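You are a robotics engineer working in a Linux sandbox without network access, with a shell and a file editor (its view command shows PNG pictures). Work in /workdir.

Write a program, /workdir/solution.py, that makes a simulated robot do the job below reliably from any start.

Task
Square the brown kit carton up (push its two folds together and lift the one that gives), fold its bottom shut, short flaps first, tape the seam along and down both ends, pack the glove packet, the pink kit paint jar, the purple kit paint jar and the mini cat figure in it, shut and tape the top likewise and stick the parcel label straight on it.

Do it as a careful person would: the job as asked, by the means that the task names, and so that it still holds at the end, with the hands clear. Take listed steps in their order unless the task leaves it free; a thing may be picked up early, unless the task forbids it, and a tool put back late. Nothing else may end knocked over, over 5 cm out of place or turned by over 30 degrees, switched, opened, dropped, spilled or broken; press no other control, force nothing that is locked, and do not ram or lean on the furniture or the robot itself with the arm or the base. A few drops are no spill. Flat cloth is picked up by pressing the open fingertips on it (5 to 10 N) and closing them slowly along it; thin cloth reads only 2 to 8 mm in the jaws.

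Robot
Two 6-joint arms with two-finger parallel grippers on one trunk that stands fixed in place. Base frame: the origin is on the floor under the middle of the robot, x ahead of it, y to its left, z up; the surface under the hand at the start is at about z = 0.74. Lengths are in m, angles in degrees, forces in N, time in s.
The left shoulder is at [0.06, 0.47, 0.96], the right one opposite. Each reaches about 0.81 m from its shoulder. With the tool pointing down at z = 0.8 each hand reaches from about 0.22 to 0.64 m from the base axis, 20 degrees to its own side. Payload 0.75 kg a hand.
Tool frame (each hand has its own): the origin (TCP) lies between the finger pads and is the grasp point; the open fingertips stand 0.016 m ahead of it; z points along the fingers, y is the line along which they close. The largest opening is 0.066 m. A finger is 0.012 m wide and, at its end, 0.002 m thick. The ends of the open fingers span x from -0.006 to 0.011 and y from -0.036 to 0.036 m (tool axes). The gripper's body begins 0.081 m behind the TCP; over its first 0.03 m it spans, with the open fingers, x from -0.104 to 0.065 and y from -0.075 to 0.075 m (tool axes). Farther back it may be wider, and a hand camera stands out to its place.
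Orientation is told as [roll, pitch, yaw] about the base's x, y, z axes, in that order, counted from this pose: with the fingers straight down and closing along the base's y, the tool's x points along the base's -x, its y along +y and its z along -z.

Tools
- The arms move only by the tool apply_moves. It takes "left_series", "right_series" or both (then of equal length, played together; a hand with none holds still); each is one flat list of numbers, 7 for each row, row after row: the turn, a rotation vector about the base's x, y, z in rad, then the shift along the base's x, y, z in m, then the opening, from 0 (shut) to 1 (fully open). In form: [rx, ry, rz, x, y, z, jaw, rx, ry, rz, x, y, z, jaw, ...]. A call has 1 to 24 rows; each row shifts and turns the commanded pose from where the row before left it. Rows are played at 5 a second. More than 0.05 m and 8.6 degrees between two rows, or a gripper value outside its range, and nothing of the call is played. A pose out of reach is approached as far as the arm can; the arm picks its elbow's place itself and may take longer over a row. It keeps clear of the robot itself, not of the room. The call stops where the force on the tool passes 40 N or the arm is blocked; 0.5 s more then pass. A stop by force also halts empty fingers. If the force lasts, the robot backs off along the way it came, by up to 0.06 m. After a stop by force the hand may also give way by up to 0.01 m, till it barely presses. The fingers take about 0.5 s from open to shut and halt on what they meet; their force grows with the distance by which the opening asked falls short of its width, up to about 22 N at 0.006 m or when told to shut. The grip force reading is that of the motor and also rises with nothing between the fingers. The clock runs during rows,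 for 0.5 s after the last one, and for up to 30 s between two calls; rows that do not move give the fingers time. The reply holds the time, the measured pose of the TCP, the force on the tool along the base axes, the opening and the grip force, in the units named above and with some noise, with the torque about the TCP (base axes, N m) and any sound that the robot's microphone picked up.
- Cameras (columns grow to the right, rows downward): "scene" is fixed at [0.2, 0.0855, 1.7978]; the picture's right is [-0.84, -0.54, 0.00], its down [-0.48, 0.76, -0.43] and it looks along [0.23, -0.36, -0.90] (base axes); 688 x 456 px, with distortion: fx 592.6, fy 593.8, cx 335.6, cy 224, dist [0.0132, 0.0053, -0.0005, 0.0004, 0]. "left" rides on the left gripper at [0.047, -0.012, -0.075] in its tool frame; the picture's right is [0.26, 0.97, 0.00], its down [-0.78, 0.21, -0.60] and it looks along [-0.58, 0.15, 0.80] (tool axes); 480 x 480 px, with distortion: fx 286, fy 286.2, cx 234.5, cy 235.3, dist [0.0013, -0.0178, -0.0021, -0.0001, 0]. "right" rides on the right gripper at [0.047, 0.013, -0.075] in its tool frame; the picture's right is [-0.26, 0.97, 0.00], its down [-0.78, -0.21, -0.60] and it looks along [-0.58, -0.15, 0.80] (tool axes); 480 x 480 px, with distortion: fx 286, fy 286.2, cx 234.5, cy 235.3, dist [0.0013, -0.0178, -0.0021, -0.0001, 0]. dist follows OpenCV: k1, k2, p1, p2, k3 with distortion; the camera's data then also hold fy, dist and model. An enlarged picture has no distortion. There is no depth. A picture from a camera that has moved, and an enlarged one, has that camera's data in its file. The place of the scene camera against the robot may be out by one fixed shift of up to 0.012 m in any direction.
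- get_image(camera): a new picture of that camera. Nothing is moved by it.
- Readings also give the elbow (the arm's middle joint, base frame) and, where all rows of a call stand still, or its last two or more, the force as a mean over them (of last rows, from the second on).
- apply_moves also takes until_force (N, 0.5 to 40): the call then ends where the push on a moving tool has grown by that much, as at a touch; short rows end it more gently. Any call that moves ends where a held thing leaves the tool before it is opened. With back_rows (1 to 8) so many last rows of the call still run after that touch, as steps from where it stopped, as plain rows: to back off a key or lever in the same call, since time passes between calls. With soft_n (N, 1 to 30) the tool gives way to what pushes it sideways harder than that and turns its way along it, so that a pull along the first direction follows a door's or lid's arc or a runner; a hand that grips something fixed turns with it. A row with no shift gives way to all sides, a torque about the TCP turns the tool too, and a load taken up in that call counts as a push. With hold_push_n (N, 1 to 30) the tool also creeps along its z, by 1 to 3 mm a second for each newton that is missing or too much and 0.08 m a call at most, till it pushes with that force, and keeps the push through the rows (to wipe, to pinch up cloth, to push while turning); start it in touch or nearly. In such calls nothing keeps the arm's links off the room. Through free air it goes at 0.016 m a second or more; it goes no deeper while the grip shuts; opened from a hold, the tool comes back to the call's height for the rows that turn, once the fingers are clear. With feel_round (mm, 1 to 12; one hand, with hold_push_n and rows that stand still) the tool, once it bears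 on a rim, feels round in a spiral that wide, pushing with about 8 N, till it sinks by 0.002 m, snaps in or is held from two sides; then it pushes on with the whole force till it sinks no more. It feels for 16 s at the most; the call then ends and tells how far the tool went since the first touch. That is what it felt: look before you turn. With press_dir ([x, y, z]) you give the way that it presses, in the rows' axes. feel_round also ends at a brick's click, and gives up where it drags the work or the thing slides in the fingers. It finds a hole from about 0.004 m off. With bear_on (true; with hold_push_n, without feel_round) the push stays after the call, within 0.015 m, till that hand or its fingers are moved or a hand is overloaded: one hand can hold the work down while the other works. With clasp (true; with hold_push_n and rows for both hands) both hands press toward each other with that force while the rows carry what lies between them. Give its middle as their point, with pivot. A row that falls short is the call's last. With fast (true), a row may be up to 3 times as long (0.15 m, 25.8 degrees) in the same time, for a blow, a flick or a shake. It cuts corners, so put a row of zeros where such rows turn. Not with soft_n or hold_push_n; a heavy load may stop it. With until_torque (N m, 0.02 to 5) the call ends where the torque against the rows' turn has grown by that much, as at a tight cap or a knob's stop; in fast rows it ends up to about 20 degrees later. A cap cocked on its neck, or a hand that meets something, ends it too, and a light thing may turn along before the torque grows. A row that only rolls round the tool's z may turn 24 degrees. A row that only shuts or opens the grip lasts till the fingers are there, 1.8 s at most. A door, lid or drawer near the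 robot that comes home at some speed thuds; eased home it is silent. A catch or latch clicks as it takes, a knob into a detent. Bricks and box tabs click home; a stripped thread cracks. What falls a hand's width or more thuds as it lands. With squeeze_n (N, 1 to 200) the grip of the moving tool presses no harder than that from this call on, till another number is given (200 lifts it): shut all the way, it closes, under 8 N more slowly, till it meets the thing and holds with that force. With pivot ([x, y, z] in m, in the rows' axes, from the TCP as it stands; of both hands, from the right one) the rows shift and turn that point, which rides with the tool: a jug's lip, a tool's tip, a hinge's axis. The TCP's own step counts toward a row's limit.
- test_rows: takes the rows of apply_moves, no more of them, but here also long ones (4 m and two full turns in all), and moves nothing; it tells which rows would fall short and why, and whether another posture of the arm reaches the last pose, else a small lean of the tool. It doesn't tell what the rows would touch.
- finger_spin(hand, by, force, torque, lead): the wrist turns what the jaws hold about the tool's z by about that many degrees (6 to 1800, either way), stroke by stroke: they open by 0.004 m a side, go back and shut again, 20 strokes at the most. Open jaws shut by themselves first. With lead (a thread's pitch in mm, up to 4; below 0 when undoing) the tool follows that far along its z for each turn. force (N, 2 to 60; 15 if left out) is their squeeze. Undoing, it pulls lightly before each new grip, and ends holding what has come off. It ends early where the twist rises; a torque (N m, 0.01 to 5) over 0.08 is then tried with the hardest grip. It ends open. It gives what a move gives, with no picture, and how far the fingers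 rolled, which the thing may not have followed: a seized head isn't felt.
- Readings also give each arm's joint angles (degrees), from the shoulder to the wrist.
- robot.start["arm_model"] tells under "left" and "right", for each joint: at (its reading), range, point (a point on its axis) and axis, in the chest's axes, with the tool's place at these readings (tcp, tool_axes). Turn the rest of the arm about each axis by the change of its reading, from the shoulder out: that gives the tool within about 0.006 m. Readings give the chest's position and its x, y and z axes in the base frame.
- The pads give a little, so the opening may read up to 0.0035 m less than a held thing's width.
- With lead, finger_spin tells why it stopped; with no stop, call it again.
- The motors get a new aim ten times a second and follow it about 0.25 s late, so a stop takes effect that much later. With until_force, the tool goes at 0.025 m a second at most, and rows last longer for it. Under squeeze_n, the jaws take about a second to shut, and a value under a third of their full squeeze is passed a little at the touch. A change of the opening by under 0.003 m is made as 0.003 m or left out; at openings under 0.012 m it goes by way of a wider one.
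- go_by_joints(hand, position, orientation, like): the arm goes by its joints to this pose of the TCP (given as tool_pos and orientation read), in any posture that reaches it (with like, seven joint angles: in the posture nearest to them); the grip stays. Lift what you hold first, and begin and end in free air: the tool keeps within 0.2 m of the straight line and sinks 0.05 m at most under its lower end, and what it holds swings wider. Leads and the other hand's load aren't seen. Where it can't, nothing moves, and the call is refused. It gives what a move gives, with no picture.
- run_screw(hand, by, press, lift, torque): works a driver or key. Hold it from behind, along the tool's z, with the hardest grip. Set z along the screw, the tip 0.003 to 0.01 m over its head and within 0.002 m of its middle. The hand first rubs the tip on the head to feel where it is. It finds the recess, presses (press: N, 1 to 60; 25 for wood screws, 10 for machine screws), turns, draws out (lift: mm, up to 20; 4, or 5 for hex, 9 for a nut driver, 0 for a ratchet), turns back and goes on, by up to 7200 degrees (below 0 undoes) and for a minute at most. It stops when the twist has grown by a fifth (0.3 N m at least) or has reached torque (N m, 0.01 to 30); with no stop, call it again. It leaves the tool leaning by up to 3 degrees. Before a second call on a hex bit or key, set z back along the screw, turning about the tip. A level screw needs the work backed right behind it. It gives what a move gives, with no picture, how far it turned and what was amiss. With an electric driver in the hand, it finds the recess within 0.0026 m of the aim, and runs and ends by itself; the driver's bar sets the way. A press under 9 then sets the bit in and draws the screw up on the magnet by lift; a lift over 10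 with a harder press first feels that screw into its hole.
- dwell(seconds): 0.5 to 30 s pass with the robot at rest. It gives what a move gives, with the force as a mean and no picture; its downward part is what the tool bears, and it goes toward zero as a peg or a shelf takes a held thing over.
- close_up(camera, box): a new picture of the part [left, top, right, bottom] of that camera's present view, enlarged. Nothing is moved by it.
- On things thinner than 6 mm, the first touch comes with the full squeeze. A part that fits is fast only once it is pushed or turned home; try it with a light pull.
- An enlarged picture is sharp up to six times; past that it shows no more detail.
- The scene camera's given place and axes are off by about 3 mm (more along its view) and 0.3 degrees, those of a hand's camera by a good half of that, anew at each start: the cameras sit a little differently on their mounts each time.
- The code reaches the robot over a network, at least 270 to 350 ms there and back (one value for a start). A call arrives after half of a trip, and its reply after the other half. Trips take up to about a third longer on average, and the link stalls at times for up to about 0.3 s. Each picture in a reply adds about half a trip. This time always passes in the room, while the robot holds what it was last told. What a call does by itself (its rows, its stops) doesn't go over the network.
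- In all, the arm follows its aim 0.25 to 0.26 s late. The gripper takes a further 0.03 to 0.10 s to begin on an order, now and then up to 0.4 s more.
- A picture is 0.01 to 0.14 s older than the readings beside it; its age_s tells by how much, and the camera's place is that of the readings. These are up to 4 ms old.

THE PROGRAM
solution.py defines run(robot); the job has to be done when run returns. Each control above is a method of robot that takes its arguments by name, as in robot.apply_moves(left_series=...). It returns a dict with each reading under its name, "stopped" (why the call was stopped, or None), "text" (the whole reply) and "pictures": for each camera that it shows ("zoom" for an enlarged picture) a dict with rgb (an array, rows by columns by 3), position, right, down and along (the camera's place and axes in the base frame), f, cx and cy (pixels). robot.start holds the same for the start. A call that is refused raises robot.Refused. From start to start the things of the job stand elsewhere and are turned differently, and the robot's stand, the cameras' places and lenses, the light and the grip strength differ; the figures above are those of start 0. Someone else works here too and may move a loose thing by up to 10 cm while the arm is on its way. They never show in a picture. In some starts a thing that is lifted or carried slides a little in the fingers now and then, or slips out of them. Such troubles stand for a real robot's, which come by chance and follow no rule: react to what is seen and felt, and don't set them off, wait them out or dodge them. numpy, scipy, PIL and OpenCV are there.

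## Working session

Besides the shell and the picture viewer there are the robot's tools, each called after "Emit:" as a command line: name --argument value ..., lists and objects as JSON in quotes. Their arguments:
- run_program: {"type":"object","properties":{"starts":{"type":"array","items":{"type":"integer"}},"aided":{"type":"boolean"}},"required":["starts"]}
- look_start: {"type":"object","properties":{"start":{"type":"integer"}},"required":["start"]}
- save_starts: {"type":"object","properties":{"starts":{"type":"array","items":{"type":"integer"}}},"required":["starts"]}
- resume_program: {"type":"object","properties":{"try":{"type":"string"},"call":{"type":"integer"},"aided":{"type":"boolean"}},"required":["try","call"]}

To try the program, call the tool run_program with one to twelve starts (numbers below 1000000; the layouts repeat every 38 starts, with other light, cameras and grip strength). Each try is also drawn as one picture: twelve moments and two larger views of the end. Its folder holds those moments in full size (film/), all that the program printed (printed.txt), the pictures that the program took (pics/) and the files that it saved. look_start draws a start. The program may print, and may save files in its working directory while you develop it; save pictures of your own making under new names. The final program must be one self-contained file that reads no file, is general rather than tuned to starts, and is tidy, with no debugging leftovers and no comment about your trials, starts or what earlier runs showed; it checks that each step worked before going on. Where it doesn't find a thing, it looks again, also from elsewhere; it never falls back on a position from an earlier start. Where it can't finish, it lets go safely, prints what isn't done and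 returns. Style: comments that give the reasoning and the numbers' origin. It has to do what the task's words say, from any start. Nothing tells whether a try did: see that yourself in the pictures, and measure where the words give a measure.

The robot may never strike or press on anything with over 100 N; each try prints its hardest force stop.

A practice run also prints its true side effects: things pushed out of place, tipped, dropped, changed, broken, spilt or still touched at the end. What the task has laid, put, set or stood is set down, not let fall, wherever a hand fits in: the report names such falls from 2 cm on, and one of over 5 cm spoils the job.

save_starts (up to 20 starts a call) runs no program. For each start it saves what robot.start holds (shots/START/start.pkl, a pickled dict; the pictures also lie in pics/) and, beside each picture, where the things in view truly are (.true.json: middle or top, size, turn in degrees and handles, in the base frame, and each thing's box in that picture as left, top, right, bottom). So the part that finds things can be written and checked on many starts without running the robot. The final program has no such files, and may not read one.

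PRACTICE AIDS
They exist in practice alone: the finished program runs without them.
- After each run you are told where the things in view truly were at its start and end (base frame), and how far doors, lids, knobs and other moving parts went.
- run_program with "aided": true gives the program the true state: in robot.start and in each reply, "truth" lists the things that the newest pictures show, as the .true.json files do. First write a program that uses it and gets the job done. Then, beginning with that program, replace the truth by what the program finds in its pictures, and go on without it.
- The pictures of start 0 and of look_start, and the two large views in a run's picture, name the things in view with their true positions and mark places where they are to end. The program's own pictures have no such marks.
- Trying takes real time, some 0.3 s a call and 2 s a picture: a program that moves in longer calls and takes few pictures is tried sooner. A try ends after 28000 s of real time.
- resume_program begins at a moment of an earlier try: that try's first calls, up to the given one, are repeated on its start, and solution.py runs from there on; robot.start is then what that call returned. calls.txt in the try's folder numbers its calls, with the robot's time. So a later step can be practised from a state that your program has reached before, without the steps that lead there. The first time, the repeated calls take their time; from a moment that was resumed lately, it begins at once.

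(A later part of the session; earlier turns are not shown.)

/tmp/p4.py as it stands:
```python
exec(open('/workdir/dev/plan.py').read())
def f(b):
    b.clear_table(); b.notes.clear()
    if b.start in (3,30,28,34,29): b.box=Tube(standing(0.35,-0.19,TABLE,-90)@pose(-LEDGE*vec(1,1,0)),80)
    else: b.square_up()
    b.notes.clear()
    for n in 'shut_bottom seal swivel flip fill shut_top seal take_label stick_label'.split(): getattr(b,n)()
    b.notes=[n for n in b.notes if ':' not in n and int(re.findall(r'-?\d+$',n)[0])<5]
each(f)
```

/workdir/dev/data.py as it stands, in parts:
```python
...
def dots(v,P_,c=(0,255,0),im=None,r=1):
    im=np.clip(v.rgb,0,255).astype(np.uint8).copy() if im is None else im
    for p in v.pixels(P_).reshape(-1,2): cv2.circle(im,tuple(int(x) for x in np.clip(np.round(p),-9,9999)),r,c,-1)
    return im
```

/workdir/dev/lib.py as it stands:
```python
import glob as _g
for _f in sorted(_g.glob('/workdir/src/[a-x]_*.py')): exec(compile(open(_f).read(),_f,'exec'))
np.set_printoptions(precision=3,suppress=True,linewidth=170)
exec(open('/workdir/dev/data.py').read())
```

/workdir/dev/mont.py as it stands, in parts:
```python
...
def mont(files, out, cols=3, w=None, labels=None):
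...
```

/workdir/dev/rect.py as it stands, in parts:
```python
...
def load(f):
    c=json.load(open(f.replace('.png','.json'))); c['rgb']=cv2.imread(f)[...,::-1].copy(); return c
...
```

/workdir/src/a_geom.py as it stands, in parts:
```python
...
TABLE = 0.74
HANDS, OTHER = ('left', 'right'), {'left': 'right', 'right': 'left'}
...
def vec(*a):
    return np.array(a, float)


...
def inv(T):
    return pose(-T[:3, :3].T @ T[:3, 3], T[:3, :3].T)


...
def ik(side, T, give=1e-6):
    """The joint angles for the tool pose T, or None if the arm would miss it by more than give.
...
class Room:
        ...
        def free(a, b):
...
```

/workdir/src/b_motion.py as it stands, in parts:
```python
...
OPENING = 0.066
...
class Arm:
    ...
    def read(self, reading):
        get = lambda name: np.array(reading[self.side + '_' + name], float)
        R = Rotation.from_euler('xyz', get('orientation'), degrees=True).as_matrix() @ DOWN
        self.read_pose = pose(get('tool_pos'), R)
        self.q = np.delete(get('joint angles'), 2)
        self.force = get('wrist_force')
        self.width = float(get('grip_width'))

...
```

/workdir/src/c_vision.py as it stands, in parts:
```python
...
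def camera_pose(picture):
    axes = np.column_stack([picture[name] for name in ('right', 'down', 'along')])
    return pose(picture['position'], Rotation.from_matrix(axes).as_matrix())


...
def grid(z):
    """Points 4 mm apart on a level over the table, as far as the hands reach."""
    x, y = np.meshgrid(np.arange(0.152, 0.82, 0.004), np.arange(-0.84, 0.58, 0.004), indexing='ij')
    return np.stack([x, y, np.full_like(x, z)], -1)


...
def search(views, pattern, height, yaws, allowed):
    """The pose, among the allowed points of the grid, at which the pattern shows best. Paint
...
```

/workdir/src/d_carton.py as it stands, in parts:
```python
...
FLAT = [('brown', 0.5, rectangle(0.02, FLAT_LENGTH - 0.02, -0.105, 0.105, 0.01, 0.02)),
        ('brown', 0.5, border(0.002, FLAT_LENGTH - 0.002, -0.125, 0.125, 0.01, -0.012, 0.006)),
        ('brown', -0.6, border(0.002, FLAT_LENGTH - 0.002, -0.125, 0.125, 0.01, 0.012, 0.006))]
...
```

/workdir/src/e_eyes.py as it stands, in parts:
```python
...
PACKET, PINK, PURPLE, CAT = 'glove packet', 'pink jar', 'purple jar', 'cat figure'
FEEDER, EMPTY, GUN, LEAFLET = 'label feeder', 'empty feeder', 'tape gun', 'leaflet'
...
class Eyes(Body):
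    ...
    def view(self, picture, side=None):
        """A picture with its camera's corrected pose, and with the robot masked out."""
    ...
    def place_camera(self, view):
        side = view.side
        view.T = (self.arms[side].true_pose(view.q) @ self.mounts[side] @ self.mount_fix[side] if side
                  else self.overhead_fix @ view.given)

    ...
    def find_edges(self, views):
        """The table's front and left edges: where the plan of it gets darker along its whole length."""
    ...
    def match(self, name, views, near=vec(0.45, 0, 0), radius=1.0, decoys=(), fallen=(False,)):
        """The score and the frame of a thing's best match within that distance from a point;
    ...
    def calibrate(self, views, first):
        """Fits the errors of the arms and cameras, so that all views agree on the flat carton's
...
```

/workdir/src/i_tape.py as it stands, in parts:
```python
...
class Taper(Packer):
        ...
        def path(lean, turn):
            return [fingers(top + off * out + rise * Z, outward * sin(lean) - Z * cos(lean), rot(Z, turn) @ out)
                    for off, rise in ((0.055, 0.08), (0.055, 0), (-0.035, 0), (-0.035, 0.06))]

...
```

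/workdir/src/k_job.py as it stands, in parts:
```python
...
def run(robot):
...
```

```bash
cd /workdir && cat dev/data.py; cat src/x_dev.py; cat exp/f3.py; ls runs | tail -80 | tr '\n' ' '
```

```text
import glob,json,os,time
def shots(run): return [pickle.load(open(f,'rb')) for f in sorted(glob.glob(f'/workdir/runs/{run}/shot_*.pkl'))]
def mont(ims,cols,w,out='/workdir/v/a.png'):
    ims=[cv2.resize(np.clip(i,0,255).astype(np.uint8),(w,int(i.shape[0]*w/i.shape[1])),interpolation=cv2.INTER_AREA) for i in ims]
    ims=[np.dstack([i]*3) if i.ndim==2 else i for i in ims]
    rows=[ims[k:k+cols] for k in range(0,len(ims),cols)]; o=[]
    for r in rows:
        R_=np.zeros((max(i.shape[0] for i in r),cols*w,3),np.uint8)
        for k,i in enumerate(r): R_[:i.shape[0],k*w:(k+1)*w]=i
        o.append(R_)
    cv2.imwrite(out,np.vstack(o)[...,::-1])
def load(run):
    """Eyes with the views of a survey run, the truth, the shots"""
    start=int(run.split('start')[1]); st=pickle.load(open(f'/workdir/shots/{start}/start.pkl','rb')) if start<38 else None
    class R: pass
    R.start=st; b=Eyes(R); S=shots(run); T={}
    for s in S:
        for t in s['truth'] or []: T[t['name']+(str(t['centre']) if 'jar' in t['name'] else '')]=t
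    def view(s):
        for h in HANDS: b.arms[h].q=s['q'][h]; b.arms[h].width=s['w'][h]
        v=b.view(s['pic'],s['cam'] if s['cam'] in HANDS else None); v.tag=s['tag']; return v
    return b,view,S,T
RUNS=[os.path.basename(d) for d in sorted(glob.glob('/workdir/runs/079_*'),key=lambda d:int(d.split('start')[1]))]
def calibrated(run):
    b,view,S,T=load(run); c=pickle.load(open(f'/workdir/runs/{run}/cal.pkl','rb'))
    for h in HANDS: b.arms[h].__dict__.update(c['arms'][h])
    b.__dict__.update(c['own']); F={}
    for k,t in T.items():
        if 'centre' in t and 'yaw' in t: F[k]=c['gauge']@pose(t['centre'],rot(Z,t['yaw']))
    return b,[view(s) for s in S],F
def rect(v,K,z,half,n=160,im=None):
    a=np.linspace(-half,half,n); x,y=np.meshgrid(a,-a); P_=at(K,np.stack([x,y,0*x+z],-1)); c,w=v.look_up(v.rgb if im is None else im,P_)
    return c*(0.4+0.6*(w[...,None] if c.ndim==3 else w)),w.mean()
def reload_shot(f):
    """A Bot as it was at a shot, the shot's view, and the truth"""
    s=pickle.load(open(f,'rb')); b=object.__new__(Bot); b.__dict__.update(thaw(s['state'])); b.left,b.right=b.arms['left'],b.arms['right']
    pic=dict(s['pic'],rgb=cv2.imdecode(s['pic']['rgb'],1)); b.now={}
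    for t in s['truth'] or []: b.now[t['name']+('2' if t['name'] in b.now else '')]=t
    b.tag=s['tag']; return b,b.view(pic,s['cam'] if s['cam'] in HANDS else None)
def dots(v,P_,c=(0,255,0),im=None,r=1):
    im=np.clip(v.rgb,0,255).astype(np.uint8).copy() if im is None else im
    for p in v.pixels(P_).reshape(-1,2): cv2.circle(im,tuple(int(x) for x in np.clip(np.round(p),-9,9999)),r,c,-1)
    return im
import pickle,warnings,base64,itertools,zlib,sys,traceback
TOPCLASS=[c for c in list(globals().values()) if isinstance(c,type) and issubclass(c,Body)][-1]
warnings.simplefilter('ignore')
V=vec; P=itertools.product
def r3(v,n=3): return np.round(np.asarray(v,float),n).tolist() if n else np.round(v).astype(int).tolist()
def mm(v): return r3(np.asarray(v)*1e3,0)
def log(*a):
    with open('log.txt','a') as f: print(*a,file=f)
def freeze(o):
    n=type(o).__name__
    if n=='View': return ('@',n,dict(K=o.K,given=o.given,T=o.T,free=np.ones(o.free.shape,np.uint8),side=None))
    if n in ('Arm','Tube','Box'): return ('@',n,freeze(o.__dict__))
    return {k:freeze(v) for k,v in o.items()} if isinstance(o,dict) else o
def thaw(o):
    if isinstance(o,tuple) and len(o)==3 and isinstance(o[0],str) and o[0]=='@':
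        n=object.__new__(globals()[o[1]]); n.__dict__.update(thaw(o[2])); return n
    return {k:thaw(v) for k,v in o.items()} if isinstance(o,dict) else o
def true_tube(T):
    """T: name -> truth entry. The flat frame (6 dof) and the angle."""
    g=lambda k:T.get('brown kit carton '+k); W=[g(w+' wall')['now'] if w!='back' else 180-g('back wall')['now'] for w in ('left','right','back') if g(w+' wall')]
    if not W: return None
    a=np.mean(W); u=V(cos(a),0,sin(a)); n=V(-sin(a),0,cos(a)); M={'front':V(0.11,0,BOARD),'back':V(0.11,0,BOARD)+0.15*u,'left':V(0,0,BOARD)+0.075*u,'right':V(0.22,0,BOARD)+0.075*u}
    O={'back':Z,'left':n,'right':-n}; A=[];B=[]
    for w,p in M.items():
        h=0.051 if w in ('front','back') else 0.047
        for end,s in (('top',1),('bottom',-1)):
            t=g(f'{w} {end} flap')
            if t: A.append(p+s*h*Y); B.append(t['pivot'])
        t=g(w+' wall')
        if t: A.append(p+O[w]*BOARD/2); B.append(t['centre'])
    if 'brown kit carton' in T: A.append(M['front']-Z*BOARD/2); B.append(T['brown kit carton']['centre'])
    if len(A)<4: return None
    A,B=np.array(A),np.array(B); R=Rotation.align_vectors(B-B.mean(0),A-A.mean(0))[0].as_matrix()
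    return Tube(pose(B.mean(0)-R@A.mean(0),R),a)
def true_box(T,like,gauge):
    t=true_tube(T)
    if t is None: return None
    t.frame=gauge@t.frame
    if isinstance(like,Tube): return t
    b=t.as_box(); end='bottom'
    if b.frame[2,2]<0: b.frame=b.frame@pose((0,0,-HEIGHT),rot(Y,180)); b.skew=-b.skew; end='top'
    if b.frame[:3,0]@like.frame[:3,0]<0: b.frame=b.frame@pose(R=rot(Z,180))
    b.flaps=dict(like.flaps); b.seen=[]
    for w in ('front','back','left','right'):
        f=T.get(f'brown kit carton {w} {end} flap')
        if f: k=min(SIDES,key=lambda k:norm(b.hinge(k,0)[:3,3]-at(gauge,f['pivot']))); b.flaps[k]=f['now']; b.seen.append(k)
    return b
def show(b):
    if b is None: return 'none'
    K=b.frame; s=f"{mm(K[:3,3])} h{heading(K[:3,0]):.1f}"+(f" tilt{np.degrees(np.arccos(min(K[2,2],1))):.0f}" if K[2,2]<0.9995 else '')
    return s+(f" a{b.angle:.1f}" if isinstance(b,Tube) else f" sk{b.skew:.1f} "+' '.join(f"{k[0]}{v:.0f}{'' if k in getattr(b,'seen',SIDES) else '?'}" for k,v in b.flaps.items()))
class Bot(TOPCLASS):
    cheat=False; verbose=False
    def __init__(s,robot,states=()):
        st=[x for x in states if abs(x['t']-robot.start['t'])<0.02] or ([min(states,key=lambda x:np.abs(x['arms']['left'][2]['q']-np.delete(robot.start['left_joint angles'],2)).sum())] if states and robot.start['t']>0 else [])
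        if st:
            s.__dict__.update(thaw(st[0])); s.robot=robot; s.left,s.right=s.arms['left'],s.arms['right']; log('resumed',s.n); s.__dict__.setdefault('homes',{h:s.choose_home(h) for h in HANDS})
        else:
            s.n=0; s.t=0; s.truth={}; s.now={}; s.gauge=np.eye(4); s.done=[]; s.tag=''; TOPCLASS.__init__(s,robot); s.note(robot.start)
    def ck(s,name):
        pickle.dump(freeze({k:v for k,v in s.__dict__.items() if k not in ('robot','left','right','last','verbose','cheat','overview')}),open(f'ck_{name}.pkl','wb')); open('cks.txt','a').write(f'{name} {s.n} {s.t:.0f}\n')
    def note(s,r):
        if r.get('truth') and r.get('pictures'):
            s.now={}
            for t in r['truth']: s.now[t['name']+('2' if t['name'] in s.now else '')]=t
            s.truth.update(s.now)
        elif r.get('truth'):
            s.now={}
            for t in r['truth']: s.now[t['name']+('2' if t['name'] in s.now else '')]=t
    def call(s,name,**k):
        r=TOPCLASS.call(s,name,**k); s.n+=1; s.t=r.get('t',s.t); s.note(r); s.last=r
        extra=[l for l in r['text'].split('\n') if l and not l.startswith(('left_','right_','chest','t:','taken')) and 'joints allow' not in l and 'of its own' not in l and 'so far' not in l and ('heard' not in l or 'thud' in l) and l!=r['stopped']]
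        if extra or r['stopped']: log(s.n,'!!',re.sub(r'stopped in|: the force on the tool passed its limit|\(the readings.*stop\)|; the commanded pose.*|hand|, approached as far as the arm can','',f"{r['stopped'] or ''} {extra or ''}"),s.where())
        for c,p in (r.get('pictures') or {}).items():
            p=dict(p,rgb=cv2.imencode('.png',np.asarray(p['rgb'],np.uint8))[1])
            pickle.dump(dict(pic=p,cam=k.get('camera'),state=freeze({k:v for k,v in s.__dict__.items() if k in ('arms','box','places','gauge','front','left_edge','overhead_fix','mounts','mount_fix','homes')}),truth=r.get('truth'),tag=s.where()),open(f'shot_{s.n:04d}.pkl','wb'))
        return r
    def where(s):
        return '>'.join(dict.fromkeys(f.name for f in traceback.extract_stack() if hasattr(TOPCLASS,f.name) and f.name not in ('call','play','move','swing','look','look_down','find_box','best')))
    def tb(s): return true_box(s.now,s.box,s.gauge)
    def say(s,tag='',hands=HANDS):
        log(s.n,tag,*[f"{h[0].upper()}{mm(s.arms[h].lag)}w{s.arms[h].width*1e3:.1f}" for h in hands],show(s.tb()))
    def rate(s,*a,**k): s.found=TOPCLASS.rate(s,*a,**k); return s.found
    def best(s,side,make,*a,**k):
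        o=TOPCLASS.best(s,side,make,*a,**k); s.rate(side,[make(*o)],*a[1:4])
        if s.verbose==1 or s.found[0]<0.004: log(s.n,'best',s.where(),side,[r3(x,2) if np.ndim(x)<2 else '.' for x in o],mm(s.found[0]))
        return o
    def trace(s,*a,**k):
        s.tr=True; r=TOPCLASS.trace(s,*a,**k); s.tr=False; return r
    def move(s,*a,**k):
        r=TOPCLASS.move(s,*a,**k)
        print(s.n,s.where(),*[f"{h[0].upper()}{mm(s.arms[h].lag)}w{s.arms[h].width*1e3:.1f}" for h in HANDS],show(s.tb()) if s.box else '',file=open('moves.txt','a'))
        return r
    def survey(s):
        TOPCLASS.survey(s); s.call('get_image',camera='scene'); t=true_tube(s.now)
        if t: s.gauge=s.box.frame@inv(standing(*t.frame[:2,3],TABLE,heading(t.frame[:3,0])))
        log('flat',show(s.box),'gauge',mm(at(s.gauge,(0.4,-0.1,TABLE))-V(0.4,-0.1,TABLE)),f'{heading(s.gauge[:3,0]):.1f} edges {s.front:.3f} {s.left_edge:.3f}',*[f'{n[:4]}{s.off(n)}' for n in s.places if n!=LEAFLET])
    def true_place(s,name,like=None):
        like=s.places[name] if like is None else like
        key={PACKET:'glove packet',CAT:'mini cat figure',FEEDER:'parcel label',EMPTY:'none',GUN:'red tape gun'}.get(name,'jar')
        L=[s.gauge@pose(t['centre'],rot(Z,t['yaw']))@pose((0.0365,0.009,0) if name==GUN else (0,0,0)) for k,t in s.now.items() if key in k and 'centre' in t]
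        return min(L,key=lambda K:norm((K-like)[:3,3])) if L else None
    def off(s,name):
        K=s.true_place(name)
        return '?' if K is None else mm((s.places[name]-K)[:2,3])+([] if 'jar' in name else [round(wrap(heading(s.places[name][:3,0])-heading(K[:3,0]),180))])
    def check_place(s,side,name):
        r=TOPCLASS.check_place(s,side,name); (r is None or s.verbose==1 or name in (GUN,FEEDER) and max(np.abs(s.off(name)) if s.off(name)!='?' else [0])>3) and log(s.n,'check',name[:4],None if r is None else 'ok',s.off(name)); return r
    def find_again(s,name):
        TOPCLASS.find_again(s,name); log(s.n,'AGAIN',name,mm(s.places[name][:3,3]),s.off(name))
    def carry(s,side,name,plan,*a):
        r=TOPCLASS.carry(s,side,name,plan,*a); (not r or s.verbose==1) and log(s.n,'carry',side,name[:4],r,mm(plan[2][:3,3]),'lean',round(np.degrees(np.arccos(min(1,-plan[0][2,2]))))); return r
    def report(s,t): log(s.n,'RETRY',t,traceback.format_exc().count('') and '>'.join(f.name for f in traceback.extract_tb(sys.exc_info()[2])[1:]))
    def find_box(s,**k):
        K=s.box.frame; est=dict(getattr(s.box,'flaps',{}))
        try: TOPCLASS.find_box(s,**k)
        finally:
            t=s.tb(); b=s.box; e=''
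            if t:
                m=FLAT_MIDDLE if isinstance(b,Tube) else 0*X; d=(at(b.frame,m)-at(t.frame,m))[:2]; h=wrap(heading(b.frame[:3,0])-heading(t.frame[:3,0]))
                if norm(d)>0.003 or abs(h)>1.2: e+=f' ERR{mm(d)},{h:.1f}'
                e+=''.join(f' {n[0]}~{b.flaps[n]:.0f}' for n in est if abs(b.flaps[n]-t.flaps[n])>5)+(f' a~{b.angle:.0f}' if not est and abs(b.angle-t.angle)>5 else '')
                d=(t.frame-K)[:2,3]; h=wrap(heading(t.frame[:3,0])-heading(K[:3,0]))
                if norm(d)>0.008 or abs(h)>3: e+=f' moved{mm(d)},{h:.0f}'
            log(s.n,s.where().replace('>insist','').split('>')[-1][:9],re.sub(r', (7[34].|91.|84.)\]',']',show(t)+e).replace(', ',','))
    def unbend(s,st,fl,*a):
        t=s.tb(); TOPCLASS.unbend(s,st,fl,*a)
        if s.verbose==1: log(s.n,'unbend',*[f'{n} est {abs(s.box.flaps[n])*1.445+17:.0f} true {t.flaps[n] if t else 0:.0f}' for n in fl.values()])
    def plan_room(s): r=TOPCLASS.plan_room(s); any(r) and log(s.n,'ROOM',r); return r
    def push_feeder(s,g,w): n=FEEDER if FEEDER in s.places else EMPTY; a=s.places[n]; TOPCLASS.push_feeder(s,g,w); a is not s.places[n] and log(s.n,'pushed',mm(at(inv(g),s.places[n][:3,3])),round(heading((inv(g)@s.places[n])[:3,0])))
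    def pin_ledge(s,w,h): r=TOPCLASS.pin_ledge(s,w,h); log(s.n,'pin',*w,f'h{h*1e3:.1f} miss {r*1e3:.1f} e{s.err*1e3:.0f}',mm(s.left.lag)); return r
    def feel_table(s,*a): s.err=TOPCLASS.feel_table(s,*a); return s.err
    def true_gun(s):
        t=s.now.get('red tape gun'); N=s.right.tcp@inv(GUN_HOLD)
        if not t: return None
        c,h=at(s.gauge,t['centre']),at(s.gauge,t['handles'][0])
        f=lambda p:np.r_[(N[:3,:3]@spin(p)@V(-.0936,-.0176,0)-(h-c))*1e3,np.degrees(np.arccos((N[:3,:3]@spin(p))[2,2]))-t['tilt'],p*0.01]
        p=least_squares(f,np.ones(3)*.1).x; R=N[:3,:3]@spin(p); s.inhand=p
        return pose(c+R@V(.0365,.009,0),R)
    def gunsay(s,tag='',face=None,file='log.txt'):
        log=lambda *a:print(*a,file=open(file,'a'))
        G=s.true_gun(); b=s.tb()
        if G is None or b is None: return log(s.n,tag,'?')
        N=s.right.tcp@inv(GUN_HOLD); p=at(inv(b.frame),at(G,ROLLER))
        if face: p=V((p-face[0])@face[1],p[1],(p-face[0])@face[2])
        log(s.n,tag,mm(p),'in hand',r3(s.inhand,0),mm(at(inv(N),at(G,ROLLER))-ROLLER),'box',mm(at(inv(s.box.frame),b.frame[:3,3])))
    def sight_gun(s):
        TOPCLASS.sight_gun(s); G=s.true_gun(); log(s.n,f'sight droop {-np.degrees(turn_between(GUN_HOLD,s.hold))[1]:.1f}','' if G is None else f'true {s.inhand[1]:.1f}')
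    def roll(s,face,along,slope,off):
        r=TOPCLASS.roll(s,face,along,slope,off); k='F' if face is END else 'S'
        if isinstance(s.verbose,str) and k in s.verbose: s.gunsay(f'{k} {along*1e3:.0f} {off*1e3:.0f} {r or ""}',face)
        s.gunsay(f'{k} {along*1e3:.0f} {off*1e3:.0f} {r or ""}',face,'rolls.txt')
        s.tag+=(' '+k if off>0.01 and s.tag[-1:]!=k else '')+''.join(f" {'' if x=='rip' else x}{along*1e3:.0f}" for x in r)
        if r and off<0.01 and 'red tape gun' in s.now and s.tb(): G=s.true_gun(); s.lat=getattr(s,'lat',[])+[(at(inv(s.tb().frame),at(G,ROLLER))[1]*1e3,s.inhand[2])]
        return r
    def seam_taped(s): r=TOPCLASS.seam_taped(s); t=s.tb(); t and r!=(t.flaps['left']>80) and log(s.n,'TAPE CHECK WRONG',r); return r
    def travel(s,side,T,boxes,width=None):
        q=s.arms[side].joints_for(T,0.005); c=1 if q is None else s.room(side,boxes,width).clearance(q)
        c<0.003 and log(s.n,'tight travel',s.where(),side,mm(c)); return TOPCLASS.travel(s,side,T,boxes,width)
    def tape(s):
        s.tag=''; s.lat=[]
        try: return TOPCLASS.tape(s)
        finally: log(s.n,'tape',re.sub(r'(?<=\d) (?=-?\d)',',',s.tag),*(['| lat,rot',r3(np.min(s.lat,0),0),r3(np.max(s.lat,0),0)] if s.lat else []))
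    def pack(s): TOPCLASS.pack(s); s.go_home(*HANDS); s.look_down(s.box.frame[:3,3],0.15); s.inbox()
    def stick_label(s):
        TOPCLASS.stick_label(s); t=s.now.get('parcel label'); K=s.tb().frame; log(s.n,'LABEL',t and (mm(at(inv(K)@s.gauge,t['centre'])),round(wrap(t['yaw']+heading(s.gauge[:3,0])-heading(K[:3,0])+90,180)-90*0),t['tilt']))
    def find_label(s,v,pat,near):
        r=TOPCLASS.find_label(s,v,pat,near); t=s.now.get('parcel label'); K=s.box.frame
        log(s.n,f'label seen {r[0]:.2f}',mm(at(inv(K),r[1][:3,3])),round(wrap(heading((inv(K)@r[1])[:3,0])+90,180),1),'true',t and (mm(at(inv(K)@s.gauge,t['centre'])),round(wrap(t['yaw']+heading(s.gauge[:3,0])-heading(K[:3,0])+90,180)),t['tilt']),s.label_hold,'box',s.tb() and mm(at(inv(K),s.tb().frame[:3,3]))); return r
    def seal_bottom(s): s.seal()
    def seal_top(s): s.seal()
    def inbox(s):
        log(s.n,'in box',[(k[:5],mm(at(inv(s.box.frame)@s.gauge,V(*t['centre']))),round(wrap(t['yaw']-heading(s.box.frame[:3,0]),180)),t['tilt']) for k,t in s.now.items() if ('jar' in k or 'cat' in k or 'glove' in k) and 'centre' in t])
    def steps(s,*names):
        for n in names:
            if n in s.done: continue
            try: getattr(s,n)()
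            except Exception as e: log('TROUBLE' if isinstance(e,Trouble) else 'ERROR',n,repr(e),'>'.join(f'{f.name}' for f in traceback.extract_tb(e.__traceback__)[1:]),'' if isinstance(e,Trouble) else traceback.extract_tb(e.__traceback__)[-1].line); s.call('get_image',camera='scene'); return False
            s.done.append(n); s.ck(n)
        return True
ALL='survey make_room square_up shut_bottom seal_bottom swivel flip fill shut_top seal_top take_label stick_label put_back'.split()
def run(robot):
    b=Bot(robot,STATES); b.steps(*ALL)
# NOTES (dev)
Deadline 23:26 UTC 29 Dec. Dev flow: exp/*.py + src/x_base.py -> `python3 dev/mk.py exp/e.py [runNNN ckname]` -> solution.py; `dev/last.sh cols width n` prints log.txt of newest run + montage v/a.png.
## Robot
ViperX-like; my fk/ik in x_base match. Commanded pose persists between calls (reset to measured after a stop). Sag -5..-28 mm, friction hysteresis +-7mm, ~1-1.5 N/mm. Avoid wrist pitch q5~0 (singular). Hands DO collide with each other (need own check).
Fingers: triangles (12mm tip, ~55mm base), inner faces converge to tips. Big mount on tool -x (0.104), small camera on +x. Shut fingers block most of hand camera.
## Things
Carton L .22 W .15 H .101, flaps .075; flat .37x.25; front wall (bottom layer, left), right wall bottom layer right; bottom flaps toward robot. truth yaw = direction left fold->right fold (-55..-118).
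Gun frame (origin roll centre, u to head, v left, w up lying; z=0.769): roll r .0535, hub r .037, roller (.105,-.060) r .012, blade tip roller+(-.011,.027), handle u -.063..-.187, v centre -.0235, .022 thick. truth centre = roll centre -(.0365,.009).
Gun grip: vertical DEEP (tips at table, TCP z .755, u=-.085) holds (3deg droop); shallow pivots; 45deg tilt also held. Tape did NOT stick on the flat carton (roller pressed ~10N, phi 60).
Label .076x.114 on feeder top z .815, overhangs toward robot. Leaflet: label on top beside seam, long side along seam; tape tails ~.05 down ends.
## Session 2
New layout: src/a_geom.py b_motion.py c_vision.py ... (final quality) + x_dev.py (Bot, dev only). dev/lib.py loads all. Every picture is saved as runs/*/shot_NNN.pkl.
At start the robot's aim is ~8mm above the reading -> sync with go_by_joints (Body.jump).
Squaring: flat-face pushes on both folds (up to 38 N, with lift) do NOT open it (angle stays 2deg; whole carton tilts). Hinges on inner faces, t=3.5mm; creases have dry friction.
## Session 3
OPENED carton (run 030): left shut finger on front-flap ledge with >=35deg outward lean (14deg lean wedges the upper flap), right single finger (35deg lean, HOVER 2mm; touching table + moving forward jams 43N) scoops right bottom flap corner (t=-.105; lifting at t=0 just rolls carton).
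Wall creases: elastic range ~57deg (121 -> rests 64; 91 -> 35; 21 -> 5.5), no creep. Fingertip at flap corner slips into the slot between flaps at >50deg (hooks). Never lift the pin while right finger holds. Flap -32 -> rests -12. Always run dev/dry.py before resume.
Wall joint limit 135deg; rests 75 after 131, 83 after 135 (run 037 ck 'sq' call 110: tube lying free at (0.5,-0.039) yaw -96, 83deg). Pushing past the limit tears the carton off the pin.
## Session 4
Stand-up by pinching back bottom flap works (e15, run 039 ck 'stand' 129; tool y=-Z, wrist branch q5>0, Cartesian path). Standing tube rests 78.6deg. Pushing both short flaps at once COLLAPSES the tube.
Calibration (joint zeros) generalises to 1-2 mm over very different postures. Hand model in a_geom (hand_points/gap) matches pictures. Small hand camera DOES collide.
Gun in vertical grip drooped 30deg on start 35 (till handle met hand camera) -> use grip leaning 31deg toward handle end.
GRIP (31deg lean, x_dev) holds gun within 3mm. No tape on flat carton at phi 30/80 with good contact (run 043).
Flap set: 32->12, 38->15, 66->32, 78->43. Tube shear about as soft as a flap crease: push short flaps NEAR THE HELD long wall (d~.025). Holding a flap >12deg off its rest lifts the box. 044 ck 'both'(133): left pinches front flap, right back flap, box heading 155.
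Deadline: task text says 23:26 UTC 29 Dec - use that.
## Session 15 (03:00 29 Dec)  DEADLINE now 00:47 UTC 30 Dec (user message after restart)
117_start2 117_start23 117_start25 117_start3 117_start30 117_start36 117_start4 117_start6 117_start7 117_start8 118_start11 118_start12 118_start13 118_start14 118_start15 118_start18 118_start20 118_start21 118_start24 118_start29 118_start30 118_start9 119_start1 119_start12 119_start18 119_start2 119_start20 119_start21 119_start24 119_start26 119_start30 119_start5 119_start7 119_start9 120_start0 120_start12 120_start18 120_start2 120_start20 120_start21 120_start26 120_start5 120_start7 120_start9 121_start14 121_start15 121_start30 121_start31 121_start32 121_start34 121_start35 121_start37 121_start41 121_start55 121_start6 121_start66 122_start114 122_start116 122_start119 122_start123 122_start127 122_start136 122_start14 122_start142 122_start147 122_start150 122_start30 122_start31 123_start220 123_start221 123_start222 123_start223 123_start224 123_start225 123_start226 123_start227 123_start228 123_start229 123_start230 123_start231 
```

```bash
cd /workdir && cut -c1-150 runs/123_start225/calls.txt | head -20; ls runs/123_start225/pics/*.png | xargs -n1 basename | sort -n | tr '\n' ' ' | sed 's/.png//g'; cat runs/123_start225/printed.txt; cat runs/123_start225/pics/$(ls runs/123_start225/pics | grep left.json | head -1)
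```

```text
1 1.6 s go_by_joints
2 3.5 s go_by_joints
3 3.9 s get_image
4 4.3 s close_up
5 4.8 s close_up
6 6.4 s apply_moves
7 6.7 s get_image
8 9.5 s apply_moves
9 9.8 s get_image
10 11.8 s apply_moves
11 12.1 s get_image
12 14.9 s apply_moves
13 15.2 s get_image
14 21.0 s apply_moves
15 23.5 s apply_moves
16 23.8 s get_image
17 28.6 s apply_moves
18 28.9 s get_image
19 31.2 s apply_moves
20 32.8 s apply_moves
000_left 000_right 000_scene 003_scene 004_zoom 005_zoom 007_left 010_left 012_left 015_left 019_left 022_left 025_right 028_right 031_right 035_right 039_right 042_right 048_left 081_zoom 140_zoom 192_zoom 224_zoom 233_zoom 280_zoom 283_right 292_zoom 361_zoom 379_zoom 395_zoom 409_zoom 414_right 427_zoom 515_zoom 518_right 527_zoom 594_zoom 612_zoom 629_zoom 651_zoom 666_zoom 668_left 686_left 706_left 729_left 733_left 735_zoom 739_left 741_zoom 744_left 746_left 750_left 759_zoom 761_left 763_left 765_scene 766_zoom 767_zoom 769_left 771_left 773_left 775_left 778_left 780_left 783_right 785_right 787_right 790_right 793_right 795_right 797_zoom 802_left 804_zoom 807_left 809_zoom 811_left 813_left 819_left 830_zoom 832_left 834_left 837_scene 838_zoom 839_zoom 841_left 843_left 845_left 847_left 850_left 852_left 855_right 857_right 859_right 862_right 865_right 867_right 869_zoom Trying again, as the tape does not stick to the end of the carton.
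Stopped: the cat figure cannot be put in. Not done: packing the four things, shutting and taping the top, sticking the label on straight, putting back what was moved aside.
{"position": [0.2617, 0.1614, 1.1669], "right": [-0.2543, 0.9671, 0.012], "down": [0.7807, 0.1979, 0.5929], "along": [0.5709, 0.1601, -0.8053], "f": 286.0, "cx": 234.5, "cy": 235.3, "fy": 286.2, "dist": [0.0013, -0.0178, -0.0021, -0.0001, 0], "model": "radial", "age_s": 0.043}
```

```bash
cd /workdir && cat dev/plan.py; cat dev/p4.py; ls shots | tr '\n' ' '
```

```text
"""kinematic stand-in: Dry(start) has the true layout and perfect arms"""
exec(open('/workdir/dev/lib.py').read())
import sys,traceback,copy
DB=pickle.load(open('/workdir/dev/db.pkl','rb')); FRICTION[:]=0; SAG[:]=0
class Fake:
    class Refused(Exception): pass
    def __init__(s,start):
        s.start=pickle.load(open(f'/workdir/shots/{start}/start.pkl','rb')); s.rd=dict(s.start); s.n=s.rows=0; s.cmd={}; s.hold=0.002
        for h in HANDS: s.put(h,HOME[h]); s.start.update({k:v for k,v in s.rd.items() if k!='pictures'})
    def put(s,h,T):
        q=ik(h,T); s.cmd[h]=T
        if q is not None: s.rd[h+'_joint angles']=list(np.insert(q,2,0))
        s.rd[h+'_tool_pos']=list(T[:3,3]); s.rd[h+'_orientation']=Rotation.from_matrix(T[:3,:3]@DOWN.T).as_euler('xyz',degrees=True)
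    def reply(s): s.n+=1; return dict(s.rd,text='',stopped=None,pictures={})
    def apply_moves(s,left_series=None,right_series=None,**k):
        s.rows+=len(left_series or right_series)//7
        for h,r in (('left',left_series),('right',right_series)):
            if r:
                T=s.cmd[h]
                for row in np.reshape(r,(-1,7)): T=pose(T[:3,3]+row[3:6],Rotation.from_rotvec(row[:3]).as_matrix()@T[:3,:3])
                s.put(h,T); s.rd[h+'_grip_width']=max(row[6]*0.066,s.hold if 'squeeze_n' in k or s.rd[h+'_grip_width']==s.hold else 0)
        return s.reply()
    def __getattr__(s,n): return lambda **k:s.reply()
class Dry(TOPCLASS):
    def __init__(s,start):
        F=Fake(start); st=pickle.load(open(f'/workdir/shots/{start}/start.pkl','rb')); R=copy.copy(F.start)
        s.mk=None; F.start=st; TOPCLASS.__init__(s,F)
        for h in HANDS: s.arms[h].read(F.rd); s.arms[h].restart()
        d=DB[start]; s.places=dict(d['places']); s.box=Tube(d['flat']); s.front,s.left_edge=d['edges'] or (0.25,0.42)
        s.places.setdefault(LEAFLET,standing(0.68,-0.25,TABLE,0)); s.places.setdefault(GUN,standing(0.52,-0.64,0.769,5)); s.notes=[]; s.start=start
    def ck(s,n): pass
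    def lower(s,sides,*a,**k): return s.arms[list(sides)[0]].tcp[2,3]-0.006
    def pin_ledge(s,w,h): K=s.box.frame; TOPCLASS.pin_ledge(s,w,h); s.box.frame=K; return 0
    def roll(s,face,along,slope,off):
        TOPCLASS.roll(s,face,along,slope,off); return ['rip'] if off<0 else []
    def check_label(s): pass
    def aim_label(s): s.notes.append(f'L:{s.label_hold}')
    def sight_gun(s): return 1
    def match(s,*a,**k): return 0,None
    def look_down(s,*a): pass
    def seam_taped(s): return True
    def feel_table(s,*a): TOPCLASS.feel_table(s,*a); return 0
    def check_place(s,side,name): return np.eye(4)
    def report(s,t): raise
    def unbend(s,st,fl,*a):
        TOPCLASS.unbend(s,st,fl,*a)
    def check_pinch(s,side): pass
    def find_box(s,*a,**k): s.go_home(*HANDS); return True
    def find_again(s,name): raise Trouble('find again '+name)
    def rate(s,*a,**k): s.found=TOPCLASS.rate(s,*a,**k); return s.found
    def best(s,side,make,*a,**k):
        o=TOPCLASS.best(s,side,make,*a,**k); s.rate(side,[make(*o)],*a[1:4]); s.notes.append(f"{sys._getframe(1).f_code.co_name[:6]}.{side[0]}{s.found[0]*1e3:.0f}"); s.way=o; return o
    def pick(s,side,name,T):
        s.robot.hold=SIZES[name][1]; s.notes.append(f"{side[0]}:{name[:3]}{np.degrees(np.arccos(min(1,-T[2,2]))):.0f}"); return TOPCLASS.pick(s,side,name,T)
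    def take_gun(s): s.robot.hold=0.022; TOPCLASS.take_gun(s)
    def return_gun(s): TOPCLASS.return_gun(s); s.robot.hold=0.002
    def release(s,*a): s.robot.hold=0.002; return TOPCLASS.release(s,*a)
def each(f,starts=None):
    from multiprocessing import Pool
    global _f; _f=f
    with Pool(2) as p:
        for line in p.imap(_one,starts or [int(a) for a in sys.argv[1:]] or range(38)): print(line,flush=True)
def _one(start):
    b=Dry(start); t0=time.time()
    try: r=_f(b) or ''
    except Trouble as e: r=f'TROUBLE {e} in '+'>'.join(f.name for f in traceback.extract_tb(e.__traceback__)[2:])
    return f"{start} {' '.join(b.notes)} {r} [{b.robot.n} calls {b.robot.rows} rows {time.time()-t0:.0f}s]"
def why(b,side,path,boxes,width=0.0):
    arm=b.arms[side]; out=[]
    for T in path:
        q=arm.joints_for(T)
        if q is None: out.append('ik'); continue
        R=b.room(side,[],width); pts=at(T,R.points); g=[gap(pts,[x]) for x in boxes]; k=int(np.argmin(g))
        w=R.points[np.argmin([gap(p[None],[boxes[k]]) for p in pts])]
        out.append(f"s{slack(side,q)*1e3:.0f} a{R.clearance(q)*1e3:.0f} g{g[k]*1e3:.0f}#{k-len(boxes)}{mm(w)} q{r3(q,0)}")
    return '\n   '.join(out)
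def from_ck(run,name):
    b=Dry(int(run.split('start')[1])%38); st=thaw(pickle.load(open(f'/workdir/runs/{run}/ck_{name}.pkl','rb')))
    for k in ('box','places','front','left_edge','homes'): setattr(b,k,st[k])
    for h in HANDS:
        a=b.arms[h]; s=st['arms'][h]; a.zero,a.base=s.zero,s.base; b.robot.put(h,fk(h,s.aim)); b.robot.rd[h+'_grip_width']=s.width; a.read(b.robot.rd); a.restart(); a.jaw=s.jaw
    return b
exec(open('/workdir/dev/plan.py').read())
def f(b):
    b.make_room(); b.square_up(); b.notes.clear()
    for n in 'shut_bottom seal swivel flip fill shut_top seal take_label stick_label put_back'.split(): getattr(b,n)()
    b.notes=[n for n in b.notes if n[:2]=='L:' or ':' not in n and int(re.findall(r'-?\d+$',n)[0])<5]
each(f)
0 1 10 11 12 13 14 15 16 17 18 19 2 20 21 22 220 225 23 24 25 26 27 28 29 3 30 31 32 33 34 35 36 37 39 4 5 52 6 7 70 8 9 
```

```bash
cd /workdir && cat > dev/sv.py <<'EOF'
"""offline survey from a run's pics/: srv(run) -> (Eyes, views)"""
exec(open('/workdir/dev/lib.py').read())
def pic(run,name):
    f=f'/workdir/runs/{run}/pics/{name}'; p=json.load(open(f+'.json')); p['rgb']=cv2.imread(f+'.png')[...,::-1].copy(); return p
def pnames(run): return sorted((os.path.basename(f)[:-4] for f in glob.glob(f'/workdir/runs/{run}/pics/*.png')),key=lambda n:int(n.split('_')[0]))
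def mkview(b,run,n):
    side=n.split('_')[1]; side=side if side in HANDS else None; p=pic(run,n)
    for h in HANDS: b.arms[h].q=ik(h,b.homes[h]); b.arms[h].width=OPENING
    if side: b.arms[side].q=ik(side,camera_pose(p)@inv(b.mounts[side]))
    v=b.view(p,side); v.tag=n; return v
def srv(run):
    start=int(run.split('start')[1])
    f=f'/workdir/shots/{start}/start.pkl'
    class R: pass
    R.start=pickle.load(open(f,'rb')); b=Eyes(R); N=[n for n in pnames(run) if not n.startswith('000')]
    k=next(i for i,n in enumerate(N) if 'right' in n); k2=next(i for i,n in enumerate(N) if i>k and 'right' not in n)
    N=N[:min(k2,k+6)]; views=[mkview(b,run,n) for n in N]
    flat=search(views[:1]*3+views,FLAT,TABLE,range(-150,-29,5),grid(0)[...,0]<0.66); b.ok=b.calibrate(views[1:],flat); b.place_camera(views[0]); b.find_edges(views)
    b.T={}
    for f in glob.glob(f'/workdir/shots/{start}/pics/*.true.json'):
        j=json.load(open(f)); 
        for t in (j if isinstance(j,list) else j['things']): b.T[t['name']]=t
    return b,views
EOF
ls shots/225 shots/225/pics; head -c 600 shots/225/pics/*scene*.true.json
```

```text
shots/225:
pics
start.pkl

shots/225/pics:
000_left.json
000_left.png
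000_left.true.json
000_right.json
000_right.png
000_right.true.json
000_scene.json
000_scene.png
000_scene.true.json
{"time_s": 0.0, "things": [{"name": "brown kit carton", "centre": [0.474, -0.105, 0.742], "size": [0.22, 0.101, 0.004], "yaw": -90.0, "tilt": 0, "foot_top_z": [0.74, 0.743]}, {"name": "glove packet", "centre": [0.44, 0.348, 0.753], "size": [0.09, 0.048, 0.026], "yaw": 91.0, "tilt": 0, "foot_top_z": [0.74, 0.766], "box": [180, 351, 229, 400]}, {"name": "brown kit carton inside", "top": [0.429, -0.105, 0.818], "size": [0.208, 0.138], "yaw": -90.0}, {"name": "kit paint jar", "centre": [0.566, 0.042, 0.765], "size": [0.048, 0.048, 0.05], "yaw": 7.0, "tilt": 0, "foot_top_z": [0.74, 0.79], "box": [2
```

Emit:
save_starts --starts '[221,222,223,224,226,227,228,229,230,231]'

```text
shots/221: start.pkl, pics/000_scene.true.json, pics/000_right.true.json, pics/000_left.true.json
shots/222: start.pkl, pics/000_scene.true.json, pics/000_right.true.json, pics/000_left.true.json
shots/223: start.pkl, pics/000_scene.true.json, pics/000_right.true.json, pics/000_left.true.json
shots/224: start.pkl, pics/000_scene.true.json, pics/000_right.true.json, pics/000_left.true.json
shots/226: start.pkl, pics/000_scene.true.json, pics/000_right.true.json, pics/000_left.true.json
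shots/227: start.pkl, pics/000_scene.true.json, pics/000_right.true.json, pics/000_left.true.json
shots/228: start.pkl, pics/000_scene.true.json, pics/000_right.true.json, pics/000_left.true.json
shots/229: start.pkl, pics/000_scene.true.json, pics/000_right.true.json, pics/000_left.true.json
shots/230: start.pkl, pics/000_scene.true.json, pics/000_right.true.json, pics/000_left.true.json
shots/231: start.pkl, pics/000_scene.true.json, pics/000_right.true.json, pics/000_left.true.json
```

```bash
cd /workdir && cat > /tmp/s1.py <<'EOF'
exec(open('/workdir/dev/sv.py').read())
run='123_start225'
b,views=srv(run); print(b.ok,b.front,b.left_edge,[v.tag for v in views]); print({k:(t.get('centre'),t.get('yaw')) for k,t in b.T.items() if 'carton' not in k})
for name in (LEAFLET, FEEDER, GUN, PINK, PURPLE, PACKET, CAT):
    score,b.places[name]=b.match(name,views); print(name,round(score,2),b.places[name][:3,3])
c=vec(0.352,0.304,TABLE+0.038)
ims=[]
for v in views:
    im=dots(v,c[None],r=3); im=im*(0.5+0.5*v.free[...,None]); ims.append(im)
mont(ims[:9],3,500)
EOF
python3 /tmp/s1.py
```

```text
True 0.27200000000000013 0.5200000000000012 ['003_scene', '004_zoom', '005_zoom', '007_left', '010_left', '012_left', '015_left', '019_left', '022_left', '025_right', '028_right', '031_right', '035_right', '039_right', '042_right']
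{'glove packet': ([0.44, 0.348, 0.753], 91.0), 'kit paint jar': ([0.497, 0.235, 0.765], 35.0), 'mini cat figure': ([0.352, 0.304, 0.778], -99.0), 'parcel label': ([0.594, 0.195, 0.815], -90.0), 'label feeder': ([0.62, 0.195, 0.777], -90.0)}
leaflet 0.73 [ 0.719 -0.181  0.74 ]
label feeder 0.72 [0.589 0.199 0.815]
tape gun 0.62 [ 0.524 -0.506  0.769]
pink jar 0.9 [0.563 0.046 0.765]
purple jar 0.86 [0.493 0.238 0.765]
glove packet 0.66 [0.435 0.35  0.753]
cat figure 0.28 [0.639 0.29  0.778]
```

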